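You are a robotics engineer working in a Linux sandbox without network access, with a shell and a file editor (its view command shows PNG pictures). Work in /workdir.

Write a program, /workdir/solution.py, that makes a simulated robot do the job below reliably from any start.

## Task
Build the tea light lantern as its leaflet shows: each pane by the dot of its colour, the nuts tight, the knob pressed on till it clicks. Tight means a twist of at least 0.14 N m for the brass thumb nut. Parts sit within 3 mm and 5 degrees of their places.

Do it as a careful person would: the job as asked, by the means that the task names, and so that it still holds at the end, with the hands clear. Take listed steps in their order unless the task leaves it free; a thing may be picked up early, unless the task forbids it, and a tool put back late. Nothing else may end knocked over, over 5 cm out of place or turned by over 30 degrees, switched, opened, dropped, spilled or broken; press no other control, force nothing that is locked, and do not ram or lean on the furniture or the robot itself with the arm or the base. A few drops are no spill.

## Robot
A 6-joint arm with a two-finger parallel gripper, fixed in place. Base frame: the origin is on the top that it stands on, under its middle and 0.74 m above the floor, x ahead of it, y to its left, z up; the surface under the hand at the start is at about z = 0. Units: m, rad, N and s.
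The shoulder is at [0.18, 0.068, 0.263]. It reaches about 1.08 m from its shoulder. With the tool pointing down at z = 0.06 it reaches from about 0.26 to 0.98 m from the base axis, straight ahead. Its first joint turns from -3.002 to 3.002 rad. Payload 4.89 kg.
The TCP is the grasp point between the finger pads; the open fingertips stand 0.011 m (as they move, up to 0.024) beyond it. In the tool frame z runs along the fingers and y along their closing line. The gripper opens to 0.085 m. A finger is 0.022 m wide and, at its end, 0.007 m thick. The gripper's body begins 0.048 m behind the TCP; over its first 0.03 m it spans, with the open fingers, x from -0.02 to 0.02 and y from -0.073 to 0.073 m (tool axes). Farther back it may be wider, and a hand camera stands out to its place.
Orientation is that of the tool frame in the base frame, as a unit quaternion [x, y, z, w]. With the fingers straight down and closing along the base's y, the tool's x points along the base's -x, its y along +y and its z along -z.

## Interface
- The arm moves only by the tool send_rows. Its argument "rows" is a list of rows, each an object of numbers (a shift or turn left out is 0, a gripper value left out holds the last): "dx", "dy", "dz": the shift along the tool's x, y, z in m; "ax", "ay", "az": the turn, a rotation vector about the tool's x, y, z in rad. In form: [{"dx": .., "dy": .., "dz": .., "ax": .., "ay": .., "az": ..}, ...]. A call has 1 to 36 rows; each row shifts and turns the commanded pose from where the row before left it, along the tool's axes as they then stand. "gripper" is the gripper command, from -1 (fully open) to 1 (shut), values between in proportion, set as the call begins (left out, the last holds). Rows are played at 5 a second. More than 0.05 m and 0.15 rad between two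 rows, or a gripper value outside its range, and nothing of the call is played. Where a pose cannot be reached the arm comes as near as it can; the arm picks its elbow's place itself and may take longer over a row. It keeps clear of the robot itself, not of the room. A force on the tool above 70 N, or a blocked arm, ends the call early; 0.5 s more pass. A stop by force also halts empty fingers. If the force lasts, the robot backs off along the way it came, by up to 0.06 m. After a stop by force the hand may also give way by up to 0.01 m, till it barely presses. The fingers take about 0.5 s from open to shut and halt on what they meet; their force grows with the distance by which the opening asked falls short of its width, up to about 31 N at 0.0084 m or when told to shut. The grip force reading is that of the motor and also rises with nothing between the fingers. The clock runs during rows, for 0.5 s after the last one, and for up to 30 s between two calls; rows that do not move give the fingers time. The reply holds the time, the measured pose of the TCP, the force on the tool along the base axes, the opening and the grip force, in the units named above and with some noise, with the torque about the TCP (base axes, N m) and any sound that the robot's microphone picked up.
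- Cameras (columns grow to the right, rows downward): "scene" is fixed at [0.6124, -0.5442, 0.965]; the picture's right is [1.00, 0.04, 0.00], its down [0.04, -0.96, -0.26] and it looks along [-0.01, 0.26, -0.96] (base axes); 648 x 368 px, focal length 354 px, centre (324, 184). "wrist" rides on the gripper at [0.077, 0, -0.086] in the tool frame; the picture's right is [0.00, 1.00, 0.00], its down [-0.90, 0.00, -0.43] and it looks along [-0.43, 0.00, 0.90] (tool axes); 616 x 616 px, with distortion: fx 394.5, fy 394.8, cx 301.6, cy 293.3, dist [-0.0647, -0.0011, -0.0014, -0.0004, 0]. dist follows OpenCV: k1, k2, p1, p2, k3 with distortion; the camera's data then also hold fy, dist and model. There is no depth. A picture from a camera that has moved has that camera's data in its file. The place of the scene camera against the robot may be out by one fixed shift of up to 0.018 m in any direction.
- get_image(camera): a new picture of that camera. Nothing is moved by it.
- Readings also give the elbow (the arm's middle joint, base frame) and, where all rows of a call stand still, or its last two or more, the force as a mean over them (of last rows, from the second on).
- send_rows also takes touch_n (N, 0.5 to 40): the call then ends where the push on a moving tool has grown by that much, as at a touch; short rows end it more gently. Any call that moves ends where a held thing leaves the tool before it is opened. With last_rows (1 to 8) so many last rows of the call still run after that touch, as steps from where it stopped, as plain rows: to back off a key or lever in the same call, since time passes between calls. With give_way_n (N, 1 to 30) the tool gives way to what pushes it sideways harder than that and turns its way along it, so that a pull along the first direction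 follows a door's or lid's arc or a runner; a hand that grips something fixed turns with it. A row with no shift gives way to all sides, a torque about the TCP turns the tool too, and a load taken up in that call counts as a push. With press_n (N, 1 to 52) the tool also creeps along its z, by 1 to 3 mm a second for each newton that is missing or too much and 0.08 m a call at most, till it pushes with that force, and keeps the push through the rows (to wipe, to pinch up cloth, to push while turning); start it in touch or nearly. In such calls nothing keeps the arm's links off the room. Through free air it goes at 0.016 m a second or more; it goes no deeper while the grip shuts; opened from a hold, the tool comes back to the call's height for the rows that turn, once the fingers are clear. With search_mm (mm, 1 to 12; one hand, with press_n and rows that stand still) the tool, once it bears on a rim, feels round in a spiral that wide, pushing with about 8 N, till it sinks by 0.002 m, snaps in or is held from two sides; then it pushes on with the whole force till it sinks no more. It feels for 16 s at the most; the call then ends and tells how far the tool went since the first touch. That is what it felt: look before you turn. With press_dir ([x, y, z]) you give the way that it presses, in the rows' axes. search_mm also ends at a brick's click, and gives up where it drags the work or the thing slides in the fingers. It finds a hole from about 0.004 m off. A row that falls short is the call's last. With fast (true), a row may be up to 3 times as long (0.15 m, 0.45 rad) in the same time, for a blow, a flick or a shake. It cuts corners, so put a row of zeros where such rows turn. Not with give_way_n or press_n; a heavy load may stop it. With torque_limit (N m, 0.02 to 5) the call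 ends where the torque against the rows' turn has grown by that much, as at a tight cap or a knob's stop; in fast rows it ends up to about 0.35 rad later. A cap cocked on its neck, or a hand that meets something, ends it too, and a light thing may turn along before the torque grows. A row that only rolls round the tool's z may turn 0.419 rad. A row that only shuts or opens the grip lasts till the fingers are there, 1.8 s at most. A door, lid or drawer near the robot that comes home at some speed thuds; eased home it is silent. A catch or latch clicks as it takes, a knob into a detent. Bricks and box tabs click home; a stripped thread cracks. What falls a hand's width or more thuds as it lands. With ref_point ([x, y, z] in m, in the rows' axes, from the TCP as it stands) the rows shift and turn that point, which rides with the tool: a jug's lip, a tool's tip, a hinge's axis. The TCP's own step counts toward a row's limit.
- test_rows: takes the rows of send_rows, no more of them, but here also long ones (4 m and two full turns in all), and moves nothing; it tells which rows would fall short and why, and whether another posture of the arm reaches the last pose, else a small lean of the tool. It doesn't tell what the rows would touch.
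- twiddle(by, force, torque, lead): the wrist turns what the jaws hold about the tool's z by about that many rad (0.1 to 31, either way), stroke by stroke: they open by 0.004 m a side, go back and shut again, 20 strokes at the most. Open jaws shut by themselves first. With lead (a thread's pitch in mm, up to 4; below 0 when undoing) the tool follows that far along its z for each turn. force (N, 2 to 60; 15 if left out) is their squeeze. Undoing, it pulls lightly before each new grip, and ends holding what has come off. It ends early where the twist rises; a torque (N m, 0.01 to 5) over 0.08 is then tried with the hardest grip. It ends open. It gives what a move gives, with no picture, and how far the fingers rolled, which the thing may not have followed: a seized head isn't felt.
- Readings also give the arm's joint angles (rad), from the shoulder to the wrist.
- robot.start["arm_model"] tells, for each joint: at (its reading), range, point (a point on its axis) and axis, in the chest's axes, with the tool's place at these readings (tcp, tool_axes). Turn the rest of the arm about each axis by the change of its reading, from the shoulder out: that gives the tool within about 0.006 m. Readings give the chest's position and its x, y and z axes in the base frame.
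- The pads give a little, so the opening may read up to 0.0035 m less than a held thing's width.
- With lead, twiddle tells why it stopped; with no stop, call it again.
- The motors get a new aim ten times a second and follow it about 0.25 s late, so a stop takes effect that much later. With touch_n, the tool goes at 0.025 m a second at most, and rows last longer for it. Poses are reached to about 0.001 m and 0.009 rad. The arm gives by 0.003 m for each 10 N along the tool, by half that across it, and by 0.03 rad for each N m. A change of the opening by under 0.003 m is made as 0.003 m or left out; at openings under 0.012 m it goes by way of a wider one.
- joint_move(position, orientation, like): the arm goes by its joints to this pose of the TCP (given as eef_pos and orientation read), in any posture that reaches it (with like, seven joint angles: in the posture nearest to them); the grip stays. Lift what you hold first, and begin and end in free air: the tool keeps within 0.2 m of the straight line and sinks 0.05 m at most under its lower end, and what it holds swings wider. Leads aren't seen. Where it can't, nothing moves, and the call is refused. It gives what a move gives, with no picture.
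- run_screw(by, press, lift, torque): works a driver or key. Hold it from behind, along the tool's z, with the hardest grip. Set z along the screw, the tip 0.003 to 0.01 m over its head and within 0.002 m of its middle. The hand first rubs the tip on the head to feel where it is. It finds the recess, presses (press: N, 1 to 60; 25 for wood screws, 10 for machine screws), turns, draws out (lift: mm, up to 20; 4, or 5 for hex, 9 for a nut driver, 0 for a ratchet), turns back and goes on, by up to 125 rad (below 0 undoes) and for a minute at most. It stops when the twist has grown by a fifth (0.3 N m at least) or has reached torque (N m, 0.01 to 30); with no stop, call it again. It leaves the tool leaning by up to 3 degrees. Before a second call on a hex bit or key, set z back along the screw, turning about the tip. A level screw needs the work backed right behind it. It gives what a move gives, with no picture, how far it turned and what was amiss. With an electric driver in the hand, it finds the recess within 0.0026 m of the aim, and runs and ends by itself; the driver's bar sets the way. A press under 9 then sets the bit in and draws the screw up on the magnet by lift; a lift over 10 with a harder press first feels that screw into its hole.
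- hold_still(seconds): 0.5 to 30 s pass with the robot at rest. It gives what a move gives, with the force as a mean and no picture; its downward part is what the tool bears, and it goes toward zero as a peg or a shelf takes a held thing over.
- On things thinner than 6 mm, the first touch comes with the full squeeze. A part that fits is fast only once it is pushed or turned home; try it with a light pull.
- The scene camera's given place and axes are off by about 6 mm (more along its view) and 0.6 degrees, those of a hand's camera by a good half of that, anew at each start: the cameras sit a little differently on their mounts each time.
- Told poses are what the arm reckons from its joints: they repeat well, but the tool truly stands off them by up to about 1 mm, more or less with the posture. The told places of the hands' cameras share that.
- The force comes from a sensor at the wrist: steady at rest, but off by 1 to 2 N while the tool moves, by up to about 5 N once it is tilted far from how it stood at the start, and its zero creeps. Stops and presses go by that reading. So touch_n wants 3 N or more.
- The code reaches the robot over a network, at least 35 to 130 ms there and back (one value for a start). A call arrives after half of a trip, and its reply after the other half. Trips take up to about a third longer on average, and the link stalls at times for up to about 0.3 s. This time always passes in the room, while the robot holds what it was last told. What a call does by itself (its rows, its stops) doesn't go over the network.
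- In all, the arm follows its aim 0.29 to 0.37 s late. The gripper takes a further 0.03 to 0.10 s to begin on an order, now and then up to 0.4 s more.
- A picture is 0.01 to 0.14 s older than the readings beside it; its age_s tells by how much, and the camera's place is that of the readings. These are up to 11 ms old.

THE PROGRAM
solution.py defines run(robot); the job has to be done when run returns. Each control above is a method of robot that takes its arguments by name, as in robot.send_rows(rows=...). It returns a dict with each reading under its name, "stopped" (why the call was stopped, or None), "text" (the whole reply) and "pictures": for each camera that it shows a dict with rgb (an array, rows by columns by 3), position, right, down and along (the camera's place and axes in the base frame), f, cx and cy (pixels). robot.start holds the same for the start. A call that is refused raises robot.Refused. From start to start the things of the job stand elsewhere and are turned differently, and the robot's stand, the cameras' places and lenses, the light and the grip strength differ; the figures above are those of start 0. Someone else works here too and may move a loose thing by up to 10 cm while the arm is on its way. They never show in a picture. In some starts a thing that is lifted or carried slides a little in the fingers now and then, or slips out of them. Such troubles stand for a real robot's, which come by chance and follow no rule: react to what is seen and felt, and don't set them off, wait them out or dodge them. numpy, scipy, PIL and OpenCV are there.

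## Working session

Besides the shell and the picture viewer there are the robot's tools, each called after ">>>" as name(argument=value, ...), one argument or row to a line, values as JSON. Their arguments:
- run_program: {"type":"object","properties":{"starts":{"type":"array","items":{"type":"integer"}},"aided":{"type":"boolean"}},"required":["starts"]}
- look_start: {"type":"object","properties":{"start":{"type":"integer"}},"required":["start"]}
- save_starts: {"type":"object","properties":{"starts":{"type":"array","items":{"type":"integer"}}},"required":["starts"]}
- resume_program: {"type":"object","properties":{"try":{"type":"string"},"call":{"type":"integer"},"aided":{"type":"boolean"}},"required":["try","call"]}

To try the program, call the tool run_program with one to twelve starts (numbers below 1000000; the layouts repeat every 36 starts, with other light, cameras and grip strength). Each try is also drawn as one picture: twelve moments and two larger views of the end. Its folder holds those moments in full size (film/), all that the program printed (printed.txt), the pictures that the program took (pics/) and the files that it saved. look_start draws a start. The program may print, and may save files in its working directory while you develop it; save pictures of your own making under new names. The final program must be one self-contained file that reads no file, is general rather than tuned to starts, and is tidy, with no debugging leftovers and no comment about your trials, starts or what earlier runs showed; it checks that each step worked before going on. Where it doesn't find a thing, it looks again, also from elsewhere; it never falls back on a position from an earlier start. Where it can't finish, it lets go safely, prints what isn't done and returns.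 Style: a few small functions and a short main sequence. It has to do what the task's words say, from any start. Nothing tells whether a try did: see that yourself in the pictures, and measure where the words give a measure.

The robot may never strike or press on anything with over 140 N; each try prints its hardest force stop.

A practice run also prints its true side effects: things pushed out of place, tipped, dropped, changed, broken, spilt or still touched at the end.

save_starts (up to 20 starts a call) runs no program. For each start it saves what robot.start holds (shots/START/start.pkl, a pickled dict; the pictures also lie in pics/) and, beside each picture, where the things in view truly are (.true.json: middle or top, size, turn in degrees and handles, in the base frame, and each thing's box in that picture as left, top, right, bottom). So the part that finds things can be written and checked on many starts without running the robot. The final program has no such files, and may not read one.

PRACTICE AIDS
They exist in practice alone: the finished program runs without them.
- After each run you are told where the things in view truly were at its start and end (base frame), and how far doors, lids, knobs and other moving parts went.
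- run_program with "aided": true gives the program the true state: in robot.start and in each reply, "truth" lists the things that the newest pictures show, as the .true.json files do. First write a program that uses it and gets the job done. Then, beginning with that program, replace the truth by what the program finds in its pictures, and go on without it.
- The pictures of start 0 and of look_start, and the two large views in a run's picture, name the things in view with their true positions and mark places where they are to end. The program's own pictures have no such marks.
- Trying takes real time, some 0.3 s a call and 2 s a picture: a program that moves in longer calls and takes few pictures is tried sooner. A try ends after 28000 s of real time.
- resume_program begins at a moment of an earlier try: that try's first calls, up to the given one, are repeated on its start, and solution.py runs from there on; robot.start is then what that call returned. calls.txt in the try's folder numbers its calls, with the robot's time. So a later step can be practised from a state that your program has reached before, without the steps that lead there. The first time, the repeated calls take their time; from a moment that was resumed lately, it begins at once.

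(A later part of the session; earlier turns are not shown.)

```bash
cd /workdir; sed -n '/^ *4[4-9][0-9] /,$p' runs/041_start90/log.txt | cut -c1-190 | head -150
```

```text
 441   see post [0.48 -0.02 0.00] [0.00 0.00 -0.95] 0.63 1.00
 449   see post [-0.58 -0.05 0.00] [0.00 0.00 0.16] 0.47 0.92
 450   closed 20 15.00 20.10 19.60
 450   hold moved [0.06 -0.15 0.00] [0.26 -0.00 -0.06] 0.31
 452   seat [48.0 48.0 17.0] 0.00
 454   hold [-0.27 -0.02 0.66] [0.02 0.21 0.02] 0.82 gap 20.10
 454   lantern [-0.15 0.40 0.00] 0.01 0.56
 457   hold [-0.00 -0.03 0.01] [0.02 0.00 0.03] 0.81 gap 20.10
 457   lantern [0.17 -0.25 0.00] -0.01 0.53
 459   miss [0.15 0.25 0.60] 1
 461   lower 108 True foot [47.8 48.1 108.0] [-0.50 0.60 0.20]
 467   lower 23.00 True foot [47.7 48.1 24.4] [-1.70 -2.50 1.80]
 469     stop [630.0 -185.4 94.0] gap 20.10 stopped in row 7: the force on the tool changed by as much as was asked; the commanded pose now lies on the ro 
 469   lower 11.00 False foot [47.5 47.8 20.9] [-0.80 0.00 1.10]
 471     stop [629.9 -185.3 93.6] gap 20.10 stopped in row 7: the force on the tool changed by as much as was asked; the commanded pose now lies on the ro 
 471   lower 11.00 False foot [47.6 48.0 20.5] [-0.80 0.70 -0.30]
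 474 TROUBLE the post would not go into its place
 474 touch down post 0 [398.8 -160.9 0.00] lean 0.20
 483   lower 30.00 True foot [-97.5 229.5 29.8] [-1.10 0.70 0.30]
 484   miss [-0.24 -0.04 -0.31] 1
 487   lower 6.00 True foot [-97.4 228.7 5.99] [-0.80 0.50 0.30]
 489     stop [397.9 -160.4 73.4] gap 20.10 stopped in row 8: the force on the tool changed by as much as was asked; the commanded pose now lies on the ro 
 489   lower -12.00 False foot [-97.5 228.5 0.29] [-0.90 0.50 0.50]
 492 grasp post 0 [600.3 -73.8 74.0] posture [-0.38 0.66 380.1] lean 0.00 way 3 opening 38 hold x 0.00
 495   see post [-0.61 -0.10 0.00] [0.00 0.00 -0.46] 0.65 0.95
 505   see post [-0.71 -0.14 0.00] [0.00 0.00 -0.73] 0.57 0.92
 506   closed 20 15.00 20.10 19.60
 506   hold moved [0.13 0.58 0.00] [0.21 0.00 0.59] 0.47
 507   seat [48.0 48.0 17.0] 0.00
 512   hold [-0.10 0.04 -0.02] [-0.01 -0.09 -0.07] 0.80 gap 20.10
 512   lantern [0.53 0.52 0.00] 0.10 0.70
 515   hold [-0.10 0.01 0.00] [0.02 -0.09 -0.11] 0.84 gap 20.10
 515   lantern [-0.03 0.18 0.00] 0.01 0.68
 517   miss [0.31 -0.30 0.37] 1
 519   lower 108 True foot [47.8 48.1 107.3] [-0.50 0.30 0.30]
 524     stop [629.0 -185.1 116.4] gap 20.10 stopped in row 21: the force on the tool changed by as much as was asked; the commanded pose now lies on the r 
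 524   lower 23.00 False foot [47.9 47.9 43.3] [-0.80 -0.50 -1.00]
 531     stop [629.0 -184.8 90.4] gap 20.10 stopped in row 32: the force on the tool changed by as much as was asked; the commanded pose now lies on the r 
 531   lower 11.00 False foot [47.9 48.1 17.3] [-1.20 -0.30 0.50]
 535   left [0.00 0.00 0.00] 0.57 True
 535 CHECKPOINT 4 real 844.48 cpu 174.21 MB 313
 535 grasp post 0 [398.7 -160.8 74.0] posture [-0.81 -0.43 556.2] lean 0.00 way 3 opening 38 hold x 0.00
 539   see post [0.92 -0.52 0.00] [0.00 0.00 -0.15] 0.67 0.99
 549   see post [0.46 -0.07 0.00] [0.00 0.00 -0.00] 0.54 0.99
 550   closed 20 15.00 20.10 19.30
 550   hold moved [-0.00 0.39 -0.00] [0.22 0.00 -0.13] 0.39
 552   seat [-48.0 48.0 17.0] 90.00
 554   hold [-0.01 0.01 0.01] [-0.03 0.00 -0.01] 0.80 gap 20.10
 554   lantern [0.44 -0.58 0.00] -0.08 0.48
 557   hold [0.03 0.01 0.00] [-0.01 0.03 -0.00] 0.80 gap 20.10
 557   lantern [-0.33 0.09 0.00] 0.02 0.51
 559   miss [-0.48 0.17 -0.42] 1
 562   lower 108 True foot [-47.9 47.9 108.3] [-1.10 -0.10 0.50]
 567     stop [561.5 -253.5 104.2] gap 20.10 stopped in row 25: the force on the tool changed by as much as was asked; the commanded pose now lies on the r 
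 567   lower 23.00 False foot [-48.3 47.8 30.3] [-0.90 0.20 -0.40]
 572     stop [562.0 -253.4 91.2] gap 20.10 stopped in row 18: the force on the tool changed by as much as was asked; the commanded pose now lies on the r 
 572   lower 11.00 False foot [-47.9 47.5 17.3] [-0.90 0.60 0.60]
 575   left [0.00 0.00 0.00] 0.56 True
 575 CHECKPOINT 5 real 892.91 cpu 175.53 MB 313
 575 grasp post 0 [471.3 -79.3 74.0] posture [-0.52 0.69 510.5] lean 0.00 way 3 opening 38 hold x 0.00
 578   see post [0.35 -0.61 0.00] [0.00 0.00 -0.85] 0.64 0.92
 587   see post [-0.10 -0.60 0.00] [0.00 0.00 -0.01] 0.56 0.93
 588   closed 20 15.00 20.10 18.80
 588   hold moved [-0.03 -0.06 -0.00] [-0.00 -0.02 -0.24] 0.46
 590   seat [-48.0 -48.0 17.0] 180.00
 591     stop [500.0 -123.7 214.2] gap 13.70 stopped in row 5: the held thing left the tool; the commanded pose is now the measured one heard: thud
 591 SLIP post at [29.5 -45.2 140.0] 15.00 13.70 0.00
 591 TROUBLE the post slipped out of the fingers
 591 topped in row 5: the held thing left the tool; the commanded pose is now the measured one
 598   see frame [0.16 -0.49 0.00] [0.00 0.00 0.10] 0.59 0.85
 598   see post [-0.26 -0.26 0.00] [0.00 0.00 -1.40] 0.63 0.84
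 598 candidates post t0 [ 625. -184.   26.] 0.51; post t0 [ 628. -185.   20.] 0.49; post t0 [ 560. -252.   20.] 0.48; post t0 [ 625. -184.   28.] 0.42; post t0 [ 627. -184.   30.] 0.40; post
 618 candidates post t0 [ 562. -251.   28.] 0.37; post t0 [ 564. -254.   26.] 0.34; post t0 [ 565. -248.   30.] 0.32; post t0 [ 565. -248.   38.] 0.28;
 618   aslant post 0 [558.3 -259.3 16.7] 5.10 0.31
 656 grasp post 0 [442.1 -26.7 74.0] posture [-0.43 1.79 547.8] lean 0.00 way 3 opening 38 hold x 0.00
 660   see post [0.43 0.08 0.00] [0.00 0.00 0.20] 0.67 0.91
 668   see post [-0.28 -0.51 0.00] [0.00 0.00 0.04] 0.53 1.00
 670   closed 20 15.00 20.10 19.70
 670   hold moved [-0.04 -0.38 -0.00] [0.00 0.08 -0.25] 0.39
 671   seat [-48.0 -48.0 17.0] 180.00
 675   hold [-0.02 0.03 -0.00] [-0.01 -0.01 0.08] 0.91 gap 20.10
 675   lantern [0.28 -0.15 0.00] -0.03 0.65
 678   hold [-0.06 0.05 -0.01] [-0.05 -0.06 0.08] 0.90 gap 20.10
 678   lantern [-0.14 -0.05 0.00] 0.01 0.66
 679   miss [0.04 -0.50 0.50] 0
 682   lower 108 True foot [-47.7 -47.4 108.7] [-1.00 0.10 0.60]
 688   lower 23.00 True foot [-47.8 -47.3 23.0] [-0.80 0.30 0.50]
 690     stop [628.9 -320.2 90.5] gap 20.10 stopped in row 11: the force on the tool changed by as much as was asked; the commanded pose now lies on the r 
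 690   lower 11.00 False foot [-47.9 -47.0 17.3] [-0.70 0.30 0.60]
 694   left [0.00 -0.94 0.00] 0.61 True
 694 CHECKPOINT 6 real 1050.55 cpu 224.43 MB 313
 714 candidates post t0 [ 563. -247.   26.] 0.33; post t0 [ 564. -245.   30.] 0.33; post t0 [ 563. -246.   28.] 0.31; post t0 [ 625. -315.   30.] 0.27; post t0 [ 615. -326.   26.] 0.25;
 737 candidates post t0 [ 631. -316.   28.] 0.27; post t0 [ 631. -316.   26.] 0.26; post t0 [ 618. -330.   20.] 0.25;
 737   aslant post 0 [628.3 -321.1 27.0] 0.28 0.43
 781 candidates post t0 [ 627. -184.   20.] 0.54; post t0 [ 625. -183.   26.] 0.50; post t0 [ 624. -182.   28.] 0.47; post t0 [ 623. -182.   30.] 0.38; post t0 [ 551. -264.   38.] 0.32; post
 804 candidates post t0 [ 629. -185.    6.] 0.55; post t0 [ 629. -186.   12.] 0.46; post t0 [ 629. -185.   20.] 0.38; post t0 [ 629. -185.   28.] 0.32; post t90 [ 647. -170.   26.] 0.29; pos
 804   aslant post 0 [628.6 -184.1 6.23] 1.20 0.50
 804   aslant post 90 [653.0 -166.2 8.74] 10.67 0.36
 848 candidates post t0 [ 632. -172.   38.] 0.27; post t0 [ 627. -180.   30.] 0.26; post t0 [ 634. -326.    0.] 0.25; post t0 [ 622. -179.   38.] 0.25;
 871 candidates post t0 [ 629. -186.   26.] 0.34; post t0 [ 629. -186.   28.] 0.32; post t0 [ 629. -185.   30.] 0.28; post t0 [ 563. -252.   38.] 0.26;
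 871   aslant post 0 [628.9 -184.7 15.4] 0.12 0.40
 871 TROUBLE no post was found
```

```bash
cd /workdir; cat src/e_bench.py
```

```text
# ---------------------------------------------------------------- the bench

# The loose parts: how many there are of each and how high they stand before the work begins.
KIT = {FRAME: (1, 12), COWL: (1, 0), POST: (4, 0), **{pane: (1, 6) for pane in PANES},
       HOLDER: (1, 0), COASTER: (1, 0), TEA_LIGHT: (1, 0), NUT: (4, 0), KNOB: (1, 0)}
GOOD_FIT, FAIR_FIT, POOR_FIT = 0.42, 0.33, 0.24
HEADROOM, TALLEST, WORK_AREA = 28, 290, 560


class Bench:
    """The arm, its camera and what they know of the things on the table."""

    def __init__(self, robot):
        self.robot, self.arm = robot, Arm(robot)
        self.told_seat = inv(self.arm.pose) @ camera_pose(robot.start["pictures"]["wrist"])
        self.seat, self.wood = self.told_seat, WOOD
        self.lantern = Thing(Lantern(), flat(z=-1000))
        self.loose, self.racks, self.dots = [], {}, {}
        self.overview, self.bumps, self.inspected, self.faults = [], [], [], []
        self.held = self.hold = self.imprint = self.map = None
        self.origin = flat()

    def things(self, but=None):
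        return [thing for thing in [self.lantern, *self.loose, *self.racks.values()] if thing is not but]

    def lacking(self, part):
        """How many of a part are neither built in nor known on the table."""
        return KIT[part][0] - sum(thing.shape.part is part for thing in self.loose + self.lantern.shape.parts)

    def put(self, thing, place):
        """Notes where a loose thing is; a pane that stands in the rack tells where that is."""
        thing.pose = place
        if thing not in self.loose:
            self.loose.append(thing)
        if thing.shape in PANES and abs(place[2, 3] - KIT[thing.shape][1]) < 3:
            self.racks[thing.shape] = Thing(RACK, flat(*place[:2, 3], 0, yaw_of(place)))

    def forget(self, thing):
        """Gives up a loose thing's place; it may turn up anywhere now."""
        self.loose.remove(thing)
        self.inspected = []

    def look(self):
        reply = self.robot.get_image(camera="wrist")
        picture = reply["pictures"]["wrist"]
        view = View(picture, camera_pose(picture) @ inv(self.told_seat), self.seat, self.arm.gap, self.wood)
        if self.held:
            self.held.pose = view.tool @ self.hold
        snap(self, view, reply)  # dev
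        return view

    def move(self, *goals, **options):
        """Moves the tool and tells whether it arrived; notices when a held thing is lost on the way."""
        arrived = self.arm.move(*goals, **options)
        if not arrived: note("    stop", self.arm.pose[:3, 3], "gap", self.arm.gap, self.arm.reply["stopped"], self.arm.sounds[-30:])  # dev
        if self.held and (self.arm.empty() or "left the tool" in (self.arm.reply["stopped"] or "")):
            lost, self.held = self.held, None
            self.forget(lost)
            note("SLIP", lost.shape.name, "at", (self.arm.pose @ self.hold - self.origin)[:3, 3], self.arm.asked, self.arm.gap, self.arm.reply["grasp_force"])  # dev
            raise Trouble(f"the {lost.shape.name} slipped out of the fingers")
        return arrived

    def safe_height(self, way):
        """How high the tool has to be for the hand and its load to clear everything along a way."""
        load = apply(self.hold, self.held.shape.edges[:, :3]) if self.held else np.zeros((0, 3))
        poses = [way[0]] + [tool for start, end in zip(way, way[1:]) for tool in between(start, end, 2000, 0.3)]
        bulks = [np.vstack([hand_points(tool, 0), hand_points(tool, FULL_GAP), apply(tool, load)]) for tool in poses]
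        depths = [tool[2, 3] - bulk[:, 2].min() for tool, bulk in zip(poses, bulks)]
        return self.lantern.shape.top() + HEADROOM + max(depths)

    def route(self, goal):
        """Waypoints to a pose over the top of everything, or None where the arm cannot go there."""
        start = self.arm.aim
        if not reachable(goal):
            return None
        if norm(goal[:2, 3] - start[:2, 3]) < 15 and norm(turn_of(inv(goal) @ start)) < 0.15:
            return [goal] if self.arm.can_pass(goal) else None
        turn = wrap(bearing(goal[:2, 3]) - bearing(start[:2, 3]))
        middle = bearing(start[:2, 3]) + turn / 2
        for detour in ([], [pointing(heading(middle) * 520 + UP * max(start[2, 3], goal[2, 3]), middle)],
                       [flat(yaw=turn / 3) @ start], [flat(yaw=-turn / 3) @ goal],
                       [flat(yaw=turn / 3) @ start, pointing(heading(middle) * 560, middle)]):
            height = self.safe_height([start, *detour, goal])
            way = [raised(tool, max(0, height - tool[2, 3])) for tool in (start, *detour, goal)] + [goal]
            if self.arm.can_pass(*way):
                return way
        return None

    def travel(self, goal):
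        """Goes to a pose over the top of everything; tells whether the arm could."""
        way = self.route(goal)
        arrived = way is not None and self.move(*way)
        if way and self.arm.reply["stopped"]:
            raise Trouble("the hand met something on its way")
        return arrived

    def over_table(self, points):
        """Whether all the points lie over the open table, where nothing tall stands."""
        return self.map is None or sample(self.map, (points[:, :2] + MAP_SPAN) / MAP_CELL, cv2.INTER_NEAREST).all()

    def look_at(self, point, distance, yaw, leans=(-15, 0, -30, 15, 30)):
        """A picture with a point a little above its middle, from the first lean that is safe and within reach."""
        for farther, lean in itertools.product((1, 1.3, 1.7) if distance < 350 else (1,), leans):
            tool = pointing((0, 0, 0), yaw, lean * DEG)
            tool[:3, 3] = point - apply(tool @ self.seat, np.array((0, -0.12, 1)) * distance * farther)
            tool = raised(tool, max(0, self.safe_height([tool]) - tool[2, 3]))
            hand = hand_points(tool, FULL_GAP)
            if self.over_table(hand[hand[:, 2] < TALLEST]) and self.travel(tool):
                return self.look()
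        note("    no view of", point, distance, yaw)  # dev
        return None

    def find_base(self, guess):
        """Looks for the base, beginning at a bearing and going on to both sides."""
        for turn in (0, 25, -25, 55, -55, 90, -90, 125, -125):
            yaw = guess + turn * DEG
            if not self.travel(pointing(heading(yaw) * 480 + UP * 380, yaw)):
                continue
            view = self.look()
            for spot in itertools.islice(spots([view], BASE, heading(yaw) * 650, 500, 0), 2):
                place, score = search([view], self.lantern.shape, flat(*spot), 25)
                if FAIR_FIT < score < 0.55 and (closer := self.look_at(spot, 380, bearing(spot))):
                    place, score = search([closer], self.lantern.shape, place, 25)
                note("base", place[:2, 3], score)  # dev
                if score > (GOOD_FIT if self.dots else 0.55):
                    return place
        raise Trouble("the base was not found")

    def study_base(self):
        """Looks at the base from all round: that gives the camera's seat, the wood's tone and the dots."""
        top = apply(self.lantern.pose, UP * PLATE_TOP)
        ways = [(0, -15), (-75, 10), (-160, -15), (60, 10), (130, -15)]
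        views = [self.look_at(top, 285, bearing(top) + yaw * DEG, (lean, 0, -25)) for yaw, lean in ways]
        views = [view for view in views if view]
        if len(views) < 3:
            raise Trouble("the base could not be seen from all round")
        correction, place = calibrate(views, self.lantern.pose)
        for view in views:
            view.pose = view.tool @ self.seat @ correction
        note("seat", correction[:3, 3], turn_of(correction) * 1000, place[:3, 3], yaw_of(place) / DEG, [match([view], BASE, place, 0)[1] for view in views])  # dev
        if min(match([view], BASE, place, 0)[1] for view in views) < 0.5:
            raise Trouble("the base could not be measured")
        self.seat, self.lantern.pose = self.seat @ correction, flat(*place[:3, 3], yaw_of(place))
        change = tone(views, place, np.vstack([circle(radius) for radius in (115, 135, 155)]), 0)
        for view in views:
            view.tones -= change
        self.wood, self.overview = self.wood + change, [view.table_only() for view in views]
        tones = np.array([tone(views, place, circle(3, DOT * x, DOT * y, 8), PLATE_TOP)[1:] for x, y in SIDES])
        order = min(itertools.permutations(DOT_TONES), key=lambda names: norm(tones - [DOT_TONES[n] for n in names]))
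        self.dots = {colour: side for side, colour in enumerate(order)}

    def locate_lantern(self, view):
        """Measures where the lantern stands now; looks for it where it has been moved."""
        before = self.lantern.pose
        place, score = locate([view], self.lantern.shape, before, self.loose, 5)
        note("  lantern", (inv(before) @ place)[:3, 3], yaw_of(inv(before) @ place) / DEG, score)  # dev
        if score > POOR_FIT:
            self.lantern.pose = place
            return
        show(view, self.lantern.shape, place)  # dev
        self.lantern.pose = nearest_turn(self.find_base(bearing(before[:2, 3])), before, BASE.period)
        raise Trouble("the lantern had been moved")

    def survey(self, shift=0):
        """Pictures of the whole work area."""
        yaw, distance = bearing(self.lantern.pose[:2, 3]), norm(self.lantern.pose[:2, 3])
        stations = [(distance + 130, -150, 10), (distance / 2 + 170, -150, -10), (290, -130, -25),
                    (290, 130, -25), (distance / 2 + 170, 150, -10), (distance + 130, 150, 10)]
        views = [self.look_at(heading(yaw) * (ahead - shift) + heading(yaw + PI / 2) * (aside - shift), 450, yaw,
                              (lean, lean - 15, lean + 15)) for ahead, aside, lean in stations]
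        views = [view for view in views if view]
        self.overview[5:11] = [view.table_only() for view in views]
        return views

    def look_round(self, point, distance, turns):
        """Pictures of a place from several sides, as far round as the arm gets."""
        views = []
        for turn, lean in turns:
            tries = (self.look_at(point, distance, bearing(point) + turn * share, (lean, -10, -25, 20, 35))
                     for share in (1, 0.6, 0.3))
            views += itertools.islice(filter(None, tries), 1)
        self.overview[11:] = self.overview[11:][-5:] + [view.table_only() for view in views]
        return views

    def levels(self):
        """The heights at which a dropped thing may come to rest."""
        tops = {COASTER: (8.5, 13), HOLDER: (2, 13), FRAME: (10,)}
        built = [part.pose[2, 3] + z for part in self.lantern.shape.parts for z in tops.get(part.shape, ())]
        return [0, PLATE_TOP, *built]

    def has_footing(self, point):
        """Whether a thing could stand at a point: low over the table, or on the lantern."""
        return self.over_table(point[None]) if point[2] <= PLATE_TOP else self.lantern.distance(point - 4 * UP) < 9

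    def is_new(self, point):
        """Whether a point belongs to no known thing."""
        return (all(thing.distance(point) > 0 for thing in self.things())
                and all(thing.distance([*point[:2], thing.middle()[2]]) > 3 for thing in self.loose))

    def candidates(self, views, shapes, levels, centre, span):
        """The new things of these shapes that the pictures may show, each with its fit; the best comes first."""
        found = []
        for shape, level in {(shape, level) for shape in shapes for level in (KIT[shape.part][1], *levels)}:
            leads = (spot for spot in spots(views, shape, centre, span, level)
                     if norm((spot - self.lantern.pose[:3, 3])[:2]) < WORK_AREA and self.has_footing(spot)
                     and self.is_new(spot + UP * shape.height / 2))
            for spot in itertools.islice(leads, self.lacking(shape.part) + 2):
                if nearest := facing(views, spot + UP * shape.height / 2):
                    place, score = search(nearest, shape, flat(*spot), max(10, shape.radius / 2), self.things())
                    if score > POOR_FIT and has_colour(nearest, shape, place):
                        found.append((score / shape.contrast, Thing(shape, place)))
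        found.sort(key=lambda pair: -pair[0])
        note("candidates", *["%s t%d %s %.2f;" % (t.shape.name, t.shape.tilt, t.pose[:3, 3].round(), s) for s, t in found[:24]])  # dev
        return found

    def accept(self, candidates):
        for score, thing in candidates:
            if score > GOOD_FIT and self.lacking(thing.shape.part) and self.is_new(thing.middle()):
                note("accept", thing.shape.name, thing.shape.tilt, thing.pose[:3, 3], yaw_of(thing.pose) / DEG, score)  # dev
                self.put(thing, thing.pose)

    def missing(self):
        """The parts that are neither built in nor known on the table, in every way that they may lie."""
        return [shape for shape in [*KIT, *FALLEN] if self.lacking(shape.part)]

    def inspect(self, point, before, far_views=()):
        """Looks closely at a place for a missing part.

        Where no picture tells its ends apart, a part on its side has its foot towards where it was before.
        """
        self.inspected.append(point)
        views = self.look_round(point, 220, [(-1.6, 10), (0, -10), (1.2, 10)])
        views += facing(far_views, point, 2) if len(views) < 2 else []
        candidates = self.candidates(views, self.missing(), (6, 12, *self.levels()), point, 60)
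        for thing in {thing.shape: thing for _, thing in reversed(candidates)}.values():
            if thing.shape.part not in (NUT, KNOB):
                place, score = locate_aslant(views, thing.shape, thing.pose, self.things())
                note("  aslant", thing.shape.name, thing.shape.tilt, place[:3, 3], tilt_of(place) / DEG, score)  # dev
                candidates.append((score - 0.04, Thing(thing.shape, place)))
        for _, thing in candidates:
            if thing.shape in (LYING_POST, *WHEELS):
                thing.pose = nearest_turn(thing.pose, flat(yaw=bearing(thing.pose[:2, 3] - before[:2])), PI)
        self.accept((score, right_way_up(views, thing, self.things()))
                    for score, thing in sorted(candidates, key=lambda pair: -pair[0]))

    def seek(self, views):
        """Follows up what may be a missing part in pictures from afar."""
        self.map = open_table(self.overview, self.things())
        for _, thing in self.candidates(views, self.missing(), self.levels(), self.lantern.pose[:3, 3], WORK_AREA)[:12]:
            point = thing.middle()
            if self.lacking(thing.shape.part) and self.is_new(point) and all(
                    norm((point - seen)[:2]) > 25 for seen in self.inspected):
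                self.inspect(point, self.origin[:3, 3], views)

    def take_stock(self):
        """Finds the parts as they have been laid out."""
        views = self.survey()
        for shape in KIT:
            self.accept(self.candidates(views, [shape], (), self.lantern.pose[:3, 3], WORK_AREA))
        self.seek(views)

    def recognise(self, views, thing, reach):
        """Measures a loose thing anew; forgets it where the pictures do not show it at its place."""
        place, score = locate(views, thing.shape, thing.pose, self.things(but=thing), reach)
        note("  see", thing.shape.name, (inv(thing.pose) @ place)[:3, 3], turn_of(inv(thing.pose) @ place) / DEG, score, colour_share(views, thing.shape.colour, apply(place, thing.shape.inside))[0].mean())  # dev
        show(views[0], thing.shape, place)  # dev
        if score / thing.shape.contrast > (FAIR_FIT if has_colour(views, thing.shape, place) else GOOD_FIT + 0.03):
            self.put(thing, place)
            return True
        self.forget(thing)
        return False

    def review(self, point):
        """Looks at a place from two sides, and brings up to date what is known of the things round it."""
        point = np.array([*point[:2], 20])
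        views = self.look_round(point, 340, [(-0.6, -10), (0.6, -10)])
        for thing in list(self.loose):
            if norm(thing.middle() - point) < 150 and len(facing(views, thing.middle())) == 2:
                self.recognise(views, thing, 8)
        self.seek(views)

    def find(self, part, seat):
        """A loose one of a part: one that has dropped onto its seat, else the nearest, preferably standing."""
        stray = Thing(part, self.lantern.pose @ seat)
        if self.lacking(part):
            views = self.look_round(stray.middle(), 260, [(-0.6, 0), (0.6, 0)])
            if has_colour(views, part, stray.pose):
                self.loose.append(stray)
                self.recognise(views, stray, 4)
        for shift in (0, 80, -80, None):
            known = [thing for thing in self.loose if thing.shape.part is part]
            if known:
                return min(known, key=lambda thing: (thing.shape.tilt, norm(thing.middle() - stray.middle())))
            if shift is not None:
                self.seek(self.survey(shift))
        raise Trouble(f"no {part.name} was found")
```

```bash
cd /workdir; ls runs/041_start90 | grep -v show | tr '\n' ' '; cat dev.py | head -80; cat src/d_vision.py
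```

```text
calls.txt cp_00.pkl cp_01.pkl cp_02.pkl cp_03.pkl cp_04.pkl cp_05.pkl cp_06.pkl film film.png log.txt pics printed.txt solution.py view001.pkl view002.pkl view003.pkl view004.pkl view005.pkl view006.pkl view007.pkl view008.pkl view009.pkl view010.pkl view011.pkl view012.pkl view013.pkl view014.pkl view015.pkl view016.pkl view017.pkl view018.pkl view019.pkl view020.pkl view021.pkl view022.pkl view023.pkl view024.pkl view025.pkl view026.pkl view027.pkl view028.pkl view029.pkl view030.pkl view031.pkl view032.pkl view033.pkl view034.pkl view035.pkl view036.pkl view037.pkl view038.pkl view039.pkl view040.pkl view041.pkl view042.pkl view043.pkl view044.pkl view045.pkl view046.pkl view047.pkl view048.pkl view049.pkl view050.pkl view051.pkl view052.pkl view053.pkl view054.pkl view055.pkl view056.pkl view057.pkl view058.pkl view059.pkl view060.pkl view061.pkl view062.pkl view063.pkl view064.pkl view065.pkl view066.pkl view067.pkl view068.pkl view069.pkl view070.pkl view071.pkl view072.pkl view073.pkl view074.pkl view075.pkl view076.pkl view077.pkl view078.pkl view079.pkl view080.pkl view081.pkl view082.pkl view083.pkl view084.pkl view085.pkl view086.pkl view087.pkl view088.pkl view089.pkl view090.pkl view091.pkl view092.pkl view093.pkl view094.pkl view095.pkl view096.pkl view097.pkl view098.pkl view099.pkl view100.pkl view101.pkl view102.pkl view103.pkl view104.pkl view105.pkl view106.pkl view107.pkl view108.pkl view109.pkl view110.pkl view111.pkl view112.pkl view113.pkl view114.pkl """offline helpers"""
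import glob,json,pickle,time,os,sys
_src=''.join(open(f).read() for f in sorted(glob.glob('/workdir/src/*.py')))
exec(compile(_src+open('/workdir/devhooks.py').read(),'sol','exec'))
np.set_printoptions(precision=2,suppress=True,linewidth=200)
CAM=np.eye(4); CAM[:3,:3]=np.c_[(0,1,0),(-0.9026,0,-0.4305),(-0.4305,0,0.9026)]; CAM[:3,3]=(76,0.8,-86.9)
def pic(f):
    P=json.load(open(f[:-4]+'.json')); P['rgb']=cv2.imread(f)[:,:,::-1].copy(); return P
def mkview(P,gap=85,mount=np.eye(4),wood=WOOD):
    return View(P,camera_pose(P)@inv(CAM),CAM@mount,gap,wood)
def truth(k):
    out={}
    for c in ('scene','wrist'):
        for t in json.load(open(f'/workdir/shots/{k%36}/pics/000_{c}.true.json'))['things']:
            out[(t['name'],tuple(t['centre']))]=t
    res=[]
    for t in out.values():
        n=t['name']; S=[s for s in [BASE,COASTER,HOLDER,TEA_LIGHT,POST,FRAME,NUT,COWL,KNOB]+PANES if s.name in n]
        if not S: continue
        res.append(Thing(S[0],flat(t['centre'][0]*1000,t['centre'][1]*1000,t['foot_top_z'][0]*1000,t['yaw']*DEG)))
    return res
def overlay(v,things,z=2,box=None,others=True,size=None):
    pts=[v.project(apply(t.pose,v.edges(t.shape,t.pose,[o for o in things if o is not t] if others else [])[0])) for t in things]
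    p=np.vstack(pts) if pts else np.zeros((0,2))
    lo,hi=(np.array([0,0]),np.array([616,616]))
    if box is not None:
        q=v.project(apply(box.pose,box.shape.edges[:,:3])); c=(q.min(0)+q.max(0))/2; h=int(min(308,max(q.max(0)-q.min(0))/2+12))
        lo=np.clip(c-h,0,616-2*h).astype(int); hi=lo+2*h
    if size: z=size/(hi[0]-lo[0])
    im=v.rgb[:,:,::-1].copy()
    cs,_=cv2.findContours(v.open,cv2.RETR_LIST,cv2.CHAIN_APPROX_NONE); cv2.drawContours(im,cs,-1,(0,0,255),1)
    s=int(round((hi[0]-lo[0])*z)); im=cv2.resize(im[lo[1]:hi[1],lo[0]:hi[0]],(s,s),interpolation=cv2.INTER_CUBIC if z>1 else cv2.INTER_AREA)
    for q in (p-lo+.5)*z-.5: cv2.circle(im,tuple(np.round(q*16).astype(int).tolist()),14,(255,255,0),-1,cv2.LINE_AA,4)
    return im
def sheet(ims,cols,out='/workdir/v/a.png'):
    ims=list(ims)
    while len(ims)%cols: ims.append(ims[0]*0)
    cv2.imwrite(out,np.vstack([np.hstack(ims[i:i+cols]) for i in range(0,len(ims),cols)]))
STARTS=[2,4,7,9,13,14,15,17,19,32,33]
def wrists(k): return [pic(f) for f in sorted(glob.glob(f'/workdir/runs/009_start{k}/pics/*wrist.png'))[-12:]]


# ---------------------------------------------------------------- pictures

def camera_pose(picture):
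    told = np.eye(4)
    told[:3, :3] = Rotation.from_matrix(np.c_[picture["right"], picture["down"], picture["along"]]).as_matrix()
    told[:3, 3] = np.array(picture["position"]) * 1000
    return told


class View:
    """One picture of the wrist camera, taken from a tool pose with the camera at its seat on the hand."""

    def __init__(self, picture, tool, seat, gap, wood):
        self.tool, self.pose = tool, tool @ seat
        self.focus = np.array([picture["f"], picture.get("fy", picture["f"])])
        self.middle = np.array([picture["cx"], picture["cy"]])
        self.lens = picture.get("dist", np.zeros(5))
        self.image = cv2.GaussianBlur(picture["rgb"].astype(np.float32), (0, 0), 0.7)
        logs = np.log(self.image + 8)
        self.tones = np.dstack([logs.mean(2), -np.diff(logs)]) - wood.astype(np.float32)
        self.masks = {}
        along_x, along_y = (cv2.Sobel(logs, cv2.CV_32F, *order) / 8 for order in ((1, 0), (0, 1)))
        xx, yy, xy = (along_x ** 2).sum(2), (along_y ** 2).sum(2), (along_x * along_y).sum(2)
        self.grain = np.dstack([xx - yy, 2 * xy]) / (xx + yy + 0.002)[..., None]
        self.open = np.ones(self.image.shape[:2], np.uint8)
        for piece in fingers(round(gap) + 2):
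            cv2.fillConvexPoly(self.open, cv2.convexHull(self.project(piece, inv(seat)).astype(np.int32)), 0)
        self.open = cv2.erode(self.open, np.ones((7, 7)), borderValue=0)
        self.rgb = picture["rgb"]  # dev

    def mask(self, colour):
        if colour not in self.masks:
            light, red, yellow = cv2.split(self.tones)
            strength, hue = cv2.cartToPolar(red, yellow, angleInDegrees=True)
            self.masks[colour] = np.uint8(np.any([
                ((hue - hue_from) % 360 <= hue_to - hue_from) & (pale <= strength) & (strength < strong)
                & (dark < light) & (light < bright)
                for name, (hue_from, hue_to), (pale, strong), (dark, bright) in COLOURS if name == colour], axis=0))
        return self.masks[colour]

    def table_only(self):
        """A light copy that keeps no more than where the bare table shows."""
        light = copy.copy(self)
        light.masks, light.image, light.tones, light.grain = {"table": self.mask("table")}, None, None, None
        return light

    def project(self, points, to_camera=None):
        local = apply(inv(self.pose) if to_camera is None else to_camera, points)
        x, y = (np.clip(local[..., k] / np.maximum(local[..., 2], 1), -1.5, 1.5) for k in (0, 1))
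        k1, k2, p1, p2, k3 = self.lens
        square = x * x + y * y
        gain = 1 + square * (k1 + square * (k2 + square * k3))
        return np.stack([x * gain + 2 * p1 * x * y + p2 * (square + 2 * x * x),
                         y * gain + 2 * p2 * x * y + p1 * (square + 2 * y * y)], -1) * self.focus + self.middle

    def shows(self, pixels):
        return sample(self.open, pixels, cv2.INTER_NEAREST) > 0

    def edges(self, shape, place, others=(), most=600):
        """The edges of a shape that nothing hides, in the shape's own frame; of those that crowd, the nearest."""
        eye = (inv(place) @ self.pose)[:3, 3]
        points, directions = shape.outline(eye)
        distances = norm(points - eye, axis=1)
        order = np.argsort(distances)
        cells = self.project(apply(place, points[order])) // (2 * self.focus[0] / distances.mean())
        kept = np.sort(order[np.unique(cells @ (1, 10000), return_index=True)[1]])
        points, directions = (array[kept[::len(kept) // most + 1]] for array in (points, directions))
        rays = points[:, None] + unit(eye - points)[:, None] * (np.arange(1, 42) ** 1.3)[:, None]
        free = self.shows(self.project(apply(place, points))) & (shape.distance(rays).min(1) > -0.15)
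        rays = apply(place, rays)
        for other in others:
            near = free & (norm(rays[..., :2] - other.pose[:2, 3], axis=2).min(1) < other.shape.radius + 30)
            if near.any():
                free[near] = other.distance(rays[near]).min(1) > 0.8
        return points[free], directions[free]

    def normals(self, points, directions):
        pixels = self.project(points)
        return pixels, unit(self.project(points + 0.1 * directions) - pixels)[:, ::-1] * (1, -1)

    def agreement(self, pixels, normals):
        """How well the picture's edges run across the normals at these pixels, from -1 to 1."""
        grain = sample(self.grain, pixels)
        return grain[..., 0] * (normals[:, 0] ** 2 - normals[:, 1] ** 2) + grain[..., 1] * 2 * normals.prod(1)

    def snap(self, pixels, normals, reach):
        """Moves each pixel along its normal onto the clearest edge; tells also which found one."""
        steps = np.arange(-reach - 1, reach + 1.1, 0.5)
        lines = pixels[:, None] + normals[:, None] * steps[:, None]
        beside = normals[:, None, ::-1] * (1, -1)
        profile = sum(sample(self.image, lines + k * beside, cv2.INTER_CUBIC) for k in (-1, 0, 1)) / 3
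        slope, steps = norm(profile[:, 2:] - profile[:, :-2], axis=2), steps[1:-1]
        peaks = (slope[:, 1:-1] >= slope[:, 2:]) & (slope[:, 1:-1] >= slope[:, :-2]) & (slope[:, 1:-1] > 3)
        best = np.argmax(peaks * (slope ** 0.5 * np.exp(-0.5 * (steps / reach) ** 2))[:, 1:-1], axis=1) + 1
        left, top, right = (slope[np.arange(len(best)), best + k] for k in (-1, 0, 1))
        offset = steps[best] + 0.25 * (left - right) / np.minimum(left - 2 * top + right, -1e-6)
        return pixels + normals * offset[:, None], peaks.any(1)


def sample(image, pixels, method=cv2.INTER_LINEAR):
    shape = pixels.shape[:-1]
    if not pixels.size:
        return np.zeros(shape + image.shape[2:])
    values = cv2.remap(image, pixels.reshape(-1, shape[-1], 2).astype(np.float32), None, method)
    return values.reshape(shape + image.shape[2:])


def match(views, shape, place, reach, turns=(0.0,), others=(), axes=None):
    """The pose at which a shape's edges fit best, and how well they do.

    The shape is slid along the x and y of the axes and turned about their z; by default they lie level.
    """
    axes = flat(*place[:3, 3]) if axes is None else axes
    steps = np.linspace(-reach, reach, 2 * min(16, int(reach * 1.6)) + 1)
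    shifts = np.array(list(itertools.product(steps, steps)))
    best, best_score = place, -1.0
    for turn in turns:
        trial = axes @ flat(yaw=turn) @ inv(axes) @ place
        total, count = np.zeros(len(shifts)), 30
        for view in views:
            points, directions = view.edges(shape, trial, others, 150)
            points = apply(trial, points)
            pixels, normals = view.normals(points, directions @ trial[:3, :3].T)
            drift = np.array([view.project(points + axis) - pixels for axis in axes[:3, :2].T])
            total += view.agreement(pixels + np.tensordot(shifts, drift, 1), normals).sum(1)
            count += len(points)
        if total.max() / count > best_score:
            best, best_score = pose(axes[:3, :2] @ shifts[total.argmax()]) @ trial, total.max() / count
    return best, best_score


def fit_edges(views, shape, to_camera, changes, spread, others, reaches):
    """The small changes that lay a shape's edges onto the pictures' edges.

    to_camera(changes, view) is the shape's pose in that camera; spread tells how large each change may be.
    """
    for reach in reaches:
        pairs = []
        for view in views:
            place = view.pose @ to_camera(changes, view)
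            points, directions = view.edges(shape, place, others)
            pixels, normals = view.normals(apply(place, points), directions @ place[:3, :3].T)
            pixels, found = view.snap(pixels, normals, reach)
            pairs.append((view, points[found], pixels[found], normals[found]))

        def misses(values):
            across = np.concatenate([((view.project(points, to_camera(values, view)) - pixels) * normals).sum(1)
                                     for view, points, pixels, normals in pairs])
            scale = max(0.4, reach / 5)
            return np.r_[np.sign(across) * np.sqrt(np.log1p((across / scale) ** 2)), values / spread]

        changes = least_squares(misses, changes, x_scale=spread, max_nfev=12).x
    return changes


def refine(views, shape, place, spread, others=(), axes=None, reaches=(3, 2, 1.5)):
    """Fits a pose to a fraction of a pixel; spread bounds the shifts along the axes and the turns about them."""
    axes = place if axes is None else axes
    free = np.nonzero(spread)[0]

    def moved(changes):
        values = np.zeros(6)
        values[free] = changes
        return axes @ pose(values[:3], values[3:]) @ inv(axes) @ place

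    return moved(fit_edges(views, shape, lambda changes, view: inv(view.pose) @ moved(changes),
                           np.zeros(len(free)), np.array(spread)[free], others, reaches))


class Imprint:
    """The edges of a thing just where one picture shows them, to be looked for in later pictures."""

    def __init__(self, view, shape, place):
        points, directions = view.edges(shape, place)
        to_camera = inv(view.pose) @ place
        pixels, normals = view.normals(apply(place, points), directions @ place[:3, :3].T)
        snapped, found = view.snap(pixels, normals, 2.5)
        found &= view.agreement(snapped, normals) > 0.25
        shifts = (snapped - pixels) / view.focus * apply(to_camera, points)[:, 2:]
        self.points, self.directions = (points + shifts @ to_camera[:2, :3])[found], directions[found]

    def outline(self, eye):
        return self.points, self.directions

    def distance(self, points):
        return np.ones(points.shape[:-1])


def follow(view, imprint, hold):
    """Where a held thing is now, after any slide or swivel between the pads, and how well it fits there.

    Of the changes that explain the picture, a small one and one straight down are preferred.
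    """
    place, closing = view.tool @ hold, view.tool[:3, 1]
    pads = flat(*apply(view.tool, (0, 0, 15)), bearing(closing) + PI / 2) @ pose(turn=(PI / 2, 0, 0))
    points, directions = view.edges(imprint, place, most=120)
    slides = np.array(list(itertools.product(np.arange(-10, 10.1, 0.5), np.arange(-18, 6.1, 0.75))))
    shifts, unlikely = slides @ pads[:3, :2].T, abs(slides) @ (0.025, 0.004)
    best, best_score = place, -1.0
    for turn in np.arange(-12, 12.1, 0.75) * DEG:
        trial = pads @ flat(yaw=turn) @ inv(pads) @ place
        _, normals = view.normals(apply(trial, points), directions @ trial[:3, :3].T)
        scores = view.agreement(view.project(apply(trial, points) + shifts[:, None]), normals).mean(1)
        scores -= unlikely + 0.5 * abs(turn)
        if scores.max() > best_score:
            best, best_score = pose(shifts[scores.argmax()]) @ trial, scores.max()
    place = refine([view], imprint, best, (0.04, 0.3, 0.1, 0.003, 0.003, 0.004), axes=pads)
    return inv(view.tool) @ place, best_score


def calibrate(views, base):
    """Fits the base and the camera's seat on the hand to pictures from all round the base."""
    def to_camera(changes, view):
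        return inv(view.pose @ pose(changes[:3], changes[3:6])) @ base @ pose(changes[6:9], changes[9:])

    def misses(changes):
        return np.r_[np.ravel([view.project(plate, to_camera(changes, view)) - pixels
                               for view, pixels in zip(views, seen)]), changes / spread]

    spread = np.array([5, 5, 5, 0.02, 0.02, 0.02, 10, 10, 0.3, 0.001, 0.001, 0.1])
    plate = np.c_[CORNERS, np.full(4, PLATE_TOP)]
    seen = [view.project(apply(match([view], BASE, base, 32, np.arange(-6, 7, 1.5) * DEG)[0], plate)) for view in views]
    rough = least_squares(misses, np.zeros(12), x_scale=spread, loss="cauchy", f_scale=4).x
    changes = fit_edges(views, BASE, to_camera, rough, spread, (), (8, 5, 3, 2, 1.5))
    return pose(changes[:3], changes[3:6]), base @ pose(changes[6:9], changes[9:])


# ---------------------------------------------------------------- finding things

# Hue in degrees, saturation and brightness of each material, all taken against the table's wood.
# The panes let the ground show through, so that some of them take two ranges.
COLOURS = [("table", (-180, 180), (0, 0.075), (-1.2, 0.7)),
           ("slate", (-140, -100), (0.25, 0.55), (-2.0, -0.2)),
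           ("wax", (-150, -105), (0.13, 0.255), (-0.1, 2)),
           ("tin", (-140, -105), (0.23, 0.4), (-0.25, 2)),
           ("cork", (36, 62), (0.14, 0.32), (-0.8, 0.3)),
           ("walnut", (-60, 36), (0.11, 0.42), (-3, -0.25)),
           ("copper", (15, 45), (0.33, 1.0), (-3, 2)),
           ("brass", (66, 115), (0.25, 3), (-3, 2)),
           ("red", (-35, 36), (0.38, 3), (-3, 2)),
           ("yellow", (68, 98), (0.47, 3), (-3, 2)),
           ("green", (98, 205), (0.22, 3), (-3, 0)),
           ("green", (85, 98), (0.3, 0.47), (-3, -0.5)),
           ("blue", (-116, -55), (0.22, 3), (-3, 0)),
           ("blue", (-140, -110), (0.6, 3), (-3, 0))]
DOT_TONES = {"red": (0.75, -0.2), "yellow": (0.06, 0.75), "green": (-0.65, 0.25), "blue": (-0.57, -0.8)}
WOOD = np.array([4.85, 0.12, 0.27])
MAP_SPAN, MAP_CELL = 1300, 10.0


def colour_share(views, colour, points):
    """At each point, the share of the pictures showing it that have this colour there, and their number."""
    hits = count = np.zeros(points.shape[:-1], np.float32)
    for view in views:
        pixels = view.project(points)
        shown = view.shows(pixels)
        hits, count = hits + sample(view.mask(colour), pixels) * shown, count + shown
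    return hits / np.maximum(count, 1), count


def open_table(views, things):
    """A map of the table as far as it shows bare or bears known things, with the gaps that small things leave."""
    steps = np.arange(-MAP_SPAN, MAP_SPAN, MAP_CELL)
    grid = np.dstack([*np.meshgrid(steps, steps), np.zeros((len(steps),) * 2)])
    bare = colour_share(views, "table", grid)[0] > 0.3
    for thing in things:
        bare |= norm(grid[..., :2] - thing.pose[:2, 3], axis=2) < thing.shape.radius
    for operation, size in ((cv2.MORPH_OPEN, 3), (cv2.MORPH_CLOSE, 15)):
        bare = cv2.morphologyEx(np.uint8(bare), operation, cv2.getStructuringElement(cv2.MORPH_ELLIPSE, (size, size)))
    return bare


def spots(views, shape, centre, span, level):
    """Yields the likeliest places for a shape, going by its colour alone."""
    steps = np.arange(-span - shape.radius, span + shape.radius, 2.5)
    grid = np.dstack([*np.meshgrid(centre[0] + steps, centre[1] + steps), np.full((len(steps),) * 2, level)])
    heights = {max(shape.height * 0.9, shape.height - 9), shape.height * 0.45}
    filled = np.prod([colour_share(views, shape.colour, grid + UP * z)[0] for z in heights], axis=0)
    size = shape.radius / 2.5 * (0.3 if shape in (*PANES, LYING_POST) else 0.5)
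    peaks = cv2.GaussianBlur(filled, (0, 0), size) - cv2.GaussianBlur(filled, (0, 0), size * 2)
    while peaks.max() > 0.025:
        peak = grid[np.unravel_index(peaks.argmax(), peaks.shape)]
        near = norm(grid - peak, axis=2) < shape.radius * 1.3
        spot = np.average(grid[near], 0, np.maximum(peaks[near] - 0.5 * peaks.max(), 0))
        peaks[norm(grid - spot, axis=2) < shape.radius * 1.5] = 0
        yield spot


def facing(views, point, most=3):
    """The pictures that show a point best."""
    showing = [view for view in views if view.shows(view.project(point + np.c_[oblong(8, 8), np.zeros(4)])).all()]
    return sorted(showing, key=lambda view: norm(view.pose[:3, 3] - point))[:most]


def search(views, shape, place, reach, others=()):
    """The best fit of a shape near a place, however it is turned, and how well it fits."""
    turns = np.arange(0, PI / 2 if shape is POST else shape.period, 3.5 / shape.radius) if shape.period else (0,)
    place, _ = match(views, shape, place, reach, turns, others)
    return locate(views, shape, place, others)


def locate(views, shape, place, others=(), reach=5):
    """The exact pose of a shape that stands about at a place, and how well it fits there. A pane leans in its slot."""
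    turns = np.arange(-3, 4) / shape.radius if shape.period else (0,)
    trials = [place]
    if shape in PANES:
        slot = flat(*apply(place, 7 * UP), yaw_of(place)) @ pose(turn=(0, -np.arcsin(place[2, 0]), 0))
        trials = [slot @ pose(turn=(lean * DEG, 0, 0)) @ flat(z=-7) for lean in (-6, -3, 0, 3, 6)]
    place, _ = max((match(views, shape, trial, reach, turns, others) for trial in trials), key=lambda fit: fit[1])
    place = refine(views, shape, place, (3, 3, 0, 0.03 * (shape in PANES), 0, 0.1 * bool(shape.period)), others)
    if shape is POST:
        place = grooves_turn(views, place, others)
    return match(views, shape, place, 0, others=others)


def locate_aslant(views, shape, place, others):
    """The pose of a shape that may have fallen with one side propped up, and how well it fits there."""
    trials, levels = [place], {max(0, place[2, 3] + rise) for rise in range(-21, 15, 7)}
    for turn in np.vstack([circle(degrees * DEG, count=6 + degrees // 4) for degrees in (7, 15, 24, 34, 45)]):
        trial = place @ pose(UP * shape.height / 2, (*turn, 0)) @ flat(z=-shape.height / 2)
        lowest = apply(trial, shape.edges[:, :3])[:, 2].min()
        trials += [raised(trial, level - lowest) for level in levels]
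    turns = np.arange(-2, 3) * 5 * DEG if shape.period else (0,)
    fits = [match(views, shape, trial, 0.6 * shape.radius, turns, others) for trial in trials]
    spread = (3, 3, 4, 0.1, 0.1, 0.05 * bool(shape.period))
    places = [refine(views, shape, place, spread, others, reaches=(8, 6, 4, 3, 2))
              for place, _ in sorted(fits, key=lambda fit: -fit[1])[:3]]
    return max((match(views, shape, place, 0, others=others) for place in places), key=lambda fit: fit[1])


def evidence(views, shape, place, others):
    """Grows with each edge of a shape that the pictures show at a pose, and falls with each that they do not."""
    edges = [(view, *view.edges(shape, place, others)) for view in views]
    return sum((view.agreement(*view.normals(apply(place, points), directions @ place[:3, :3].T)) - 0.3).sum()
               for view, points, directions in edges)


def right_way_up(views, thing, others):
    """A cup fills its place either way up; gives it the way that the pictures show."""
    part, place = thing.shape.part, thing.pose @ thing.shape.rest
    if part not in TOPS:
        return thing
    upwards, downwards = sorted((place, place @ pose(UP * part.height, (PI, 0, 0))), key=tilt_of)
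    on_side = tilt_of(upwards) > 60 * DEG
    if on_side == (part is TEA_LIGHT):
        place = max(upwards, downwards, key=lambda way: evidence(views, TOPS[part], way, others))
    elif part is TEA_LIGHT:
        place = upwards if has_colour(views, part, upwards) else downwards
    shape = min((shape for shape in [part, *FALLEN] if shape.part is part),
                key=lambda shape: abs(shape.tilt * DEG - tilt_of(place)))
    return Thing(shape, min((place @ flat(yaw=k * DEG) @ inv(shape.rest) for k in range(360)), key=tilt_of))


def grooves_turn(views, place, others):
    """A post's pose in the quarter turn in which the pictures show its grooves.

    They show by their lips and as notches in its top; a rod that stands before the top is no notch.
    """
    def notch_shows(view, side):
        notch, wood = oblong(0.8, 0.8, -7.3), np.vstack([oblong(0.8, 0.8, -7, y) for y in (-5.3, 5.3)])
        rod = colour_share([view], "brass", apply(side, np.c_[notch, np.full(4, POST.height)]))[0].max()
        contrast = norm(tone([view], side, notch, POST.height) - tone([view], side, wood, POST.height))
        return (contrast - 0.6) * (1 - rod)

    turns = [place @ flat(yaw=k * PI / 2) for k in range(4)]
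    notches = [sum(notch_shows(view, turn) for view in views) for turn in turns]
    lips = [evidence(views, GROOVES, turn, others) / 12 for turn in turns]
    return turns[np.argmax(np.add(notches, np.roll(notches, -1)) + lips)]


def has_colour(views, shape, place):
    """Whether the pictures show a shape's colour at a pose; for a pane, more of it than of any other pane's."""
    shares = {colour: colour_share(views, colour, apply(place, shape.inside))[0].mean()
              for colour in (PANE_COLOURS if shape in PANES else [shape.colour])}
    return shares[shape.colour] == max(shares.values()) > (0.15 if shape in PANES else 0.4)


def tone(views, place, outline, z):
    """The typical colour along a level outline."""
    points = apply(place, np.c_[outline, np.full(len(outline), z)])
    return np.median(np.vstack([sample(view.tones, view.project(points)) for view in views]), axis=0)


def nearest_turn(place, before, period):
    """A pose turned by whole periods to be most like an earlier one."""
    return place @ flat(yaw=-round(yaw_of(inv(before) @ place) / period) * period)
```

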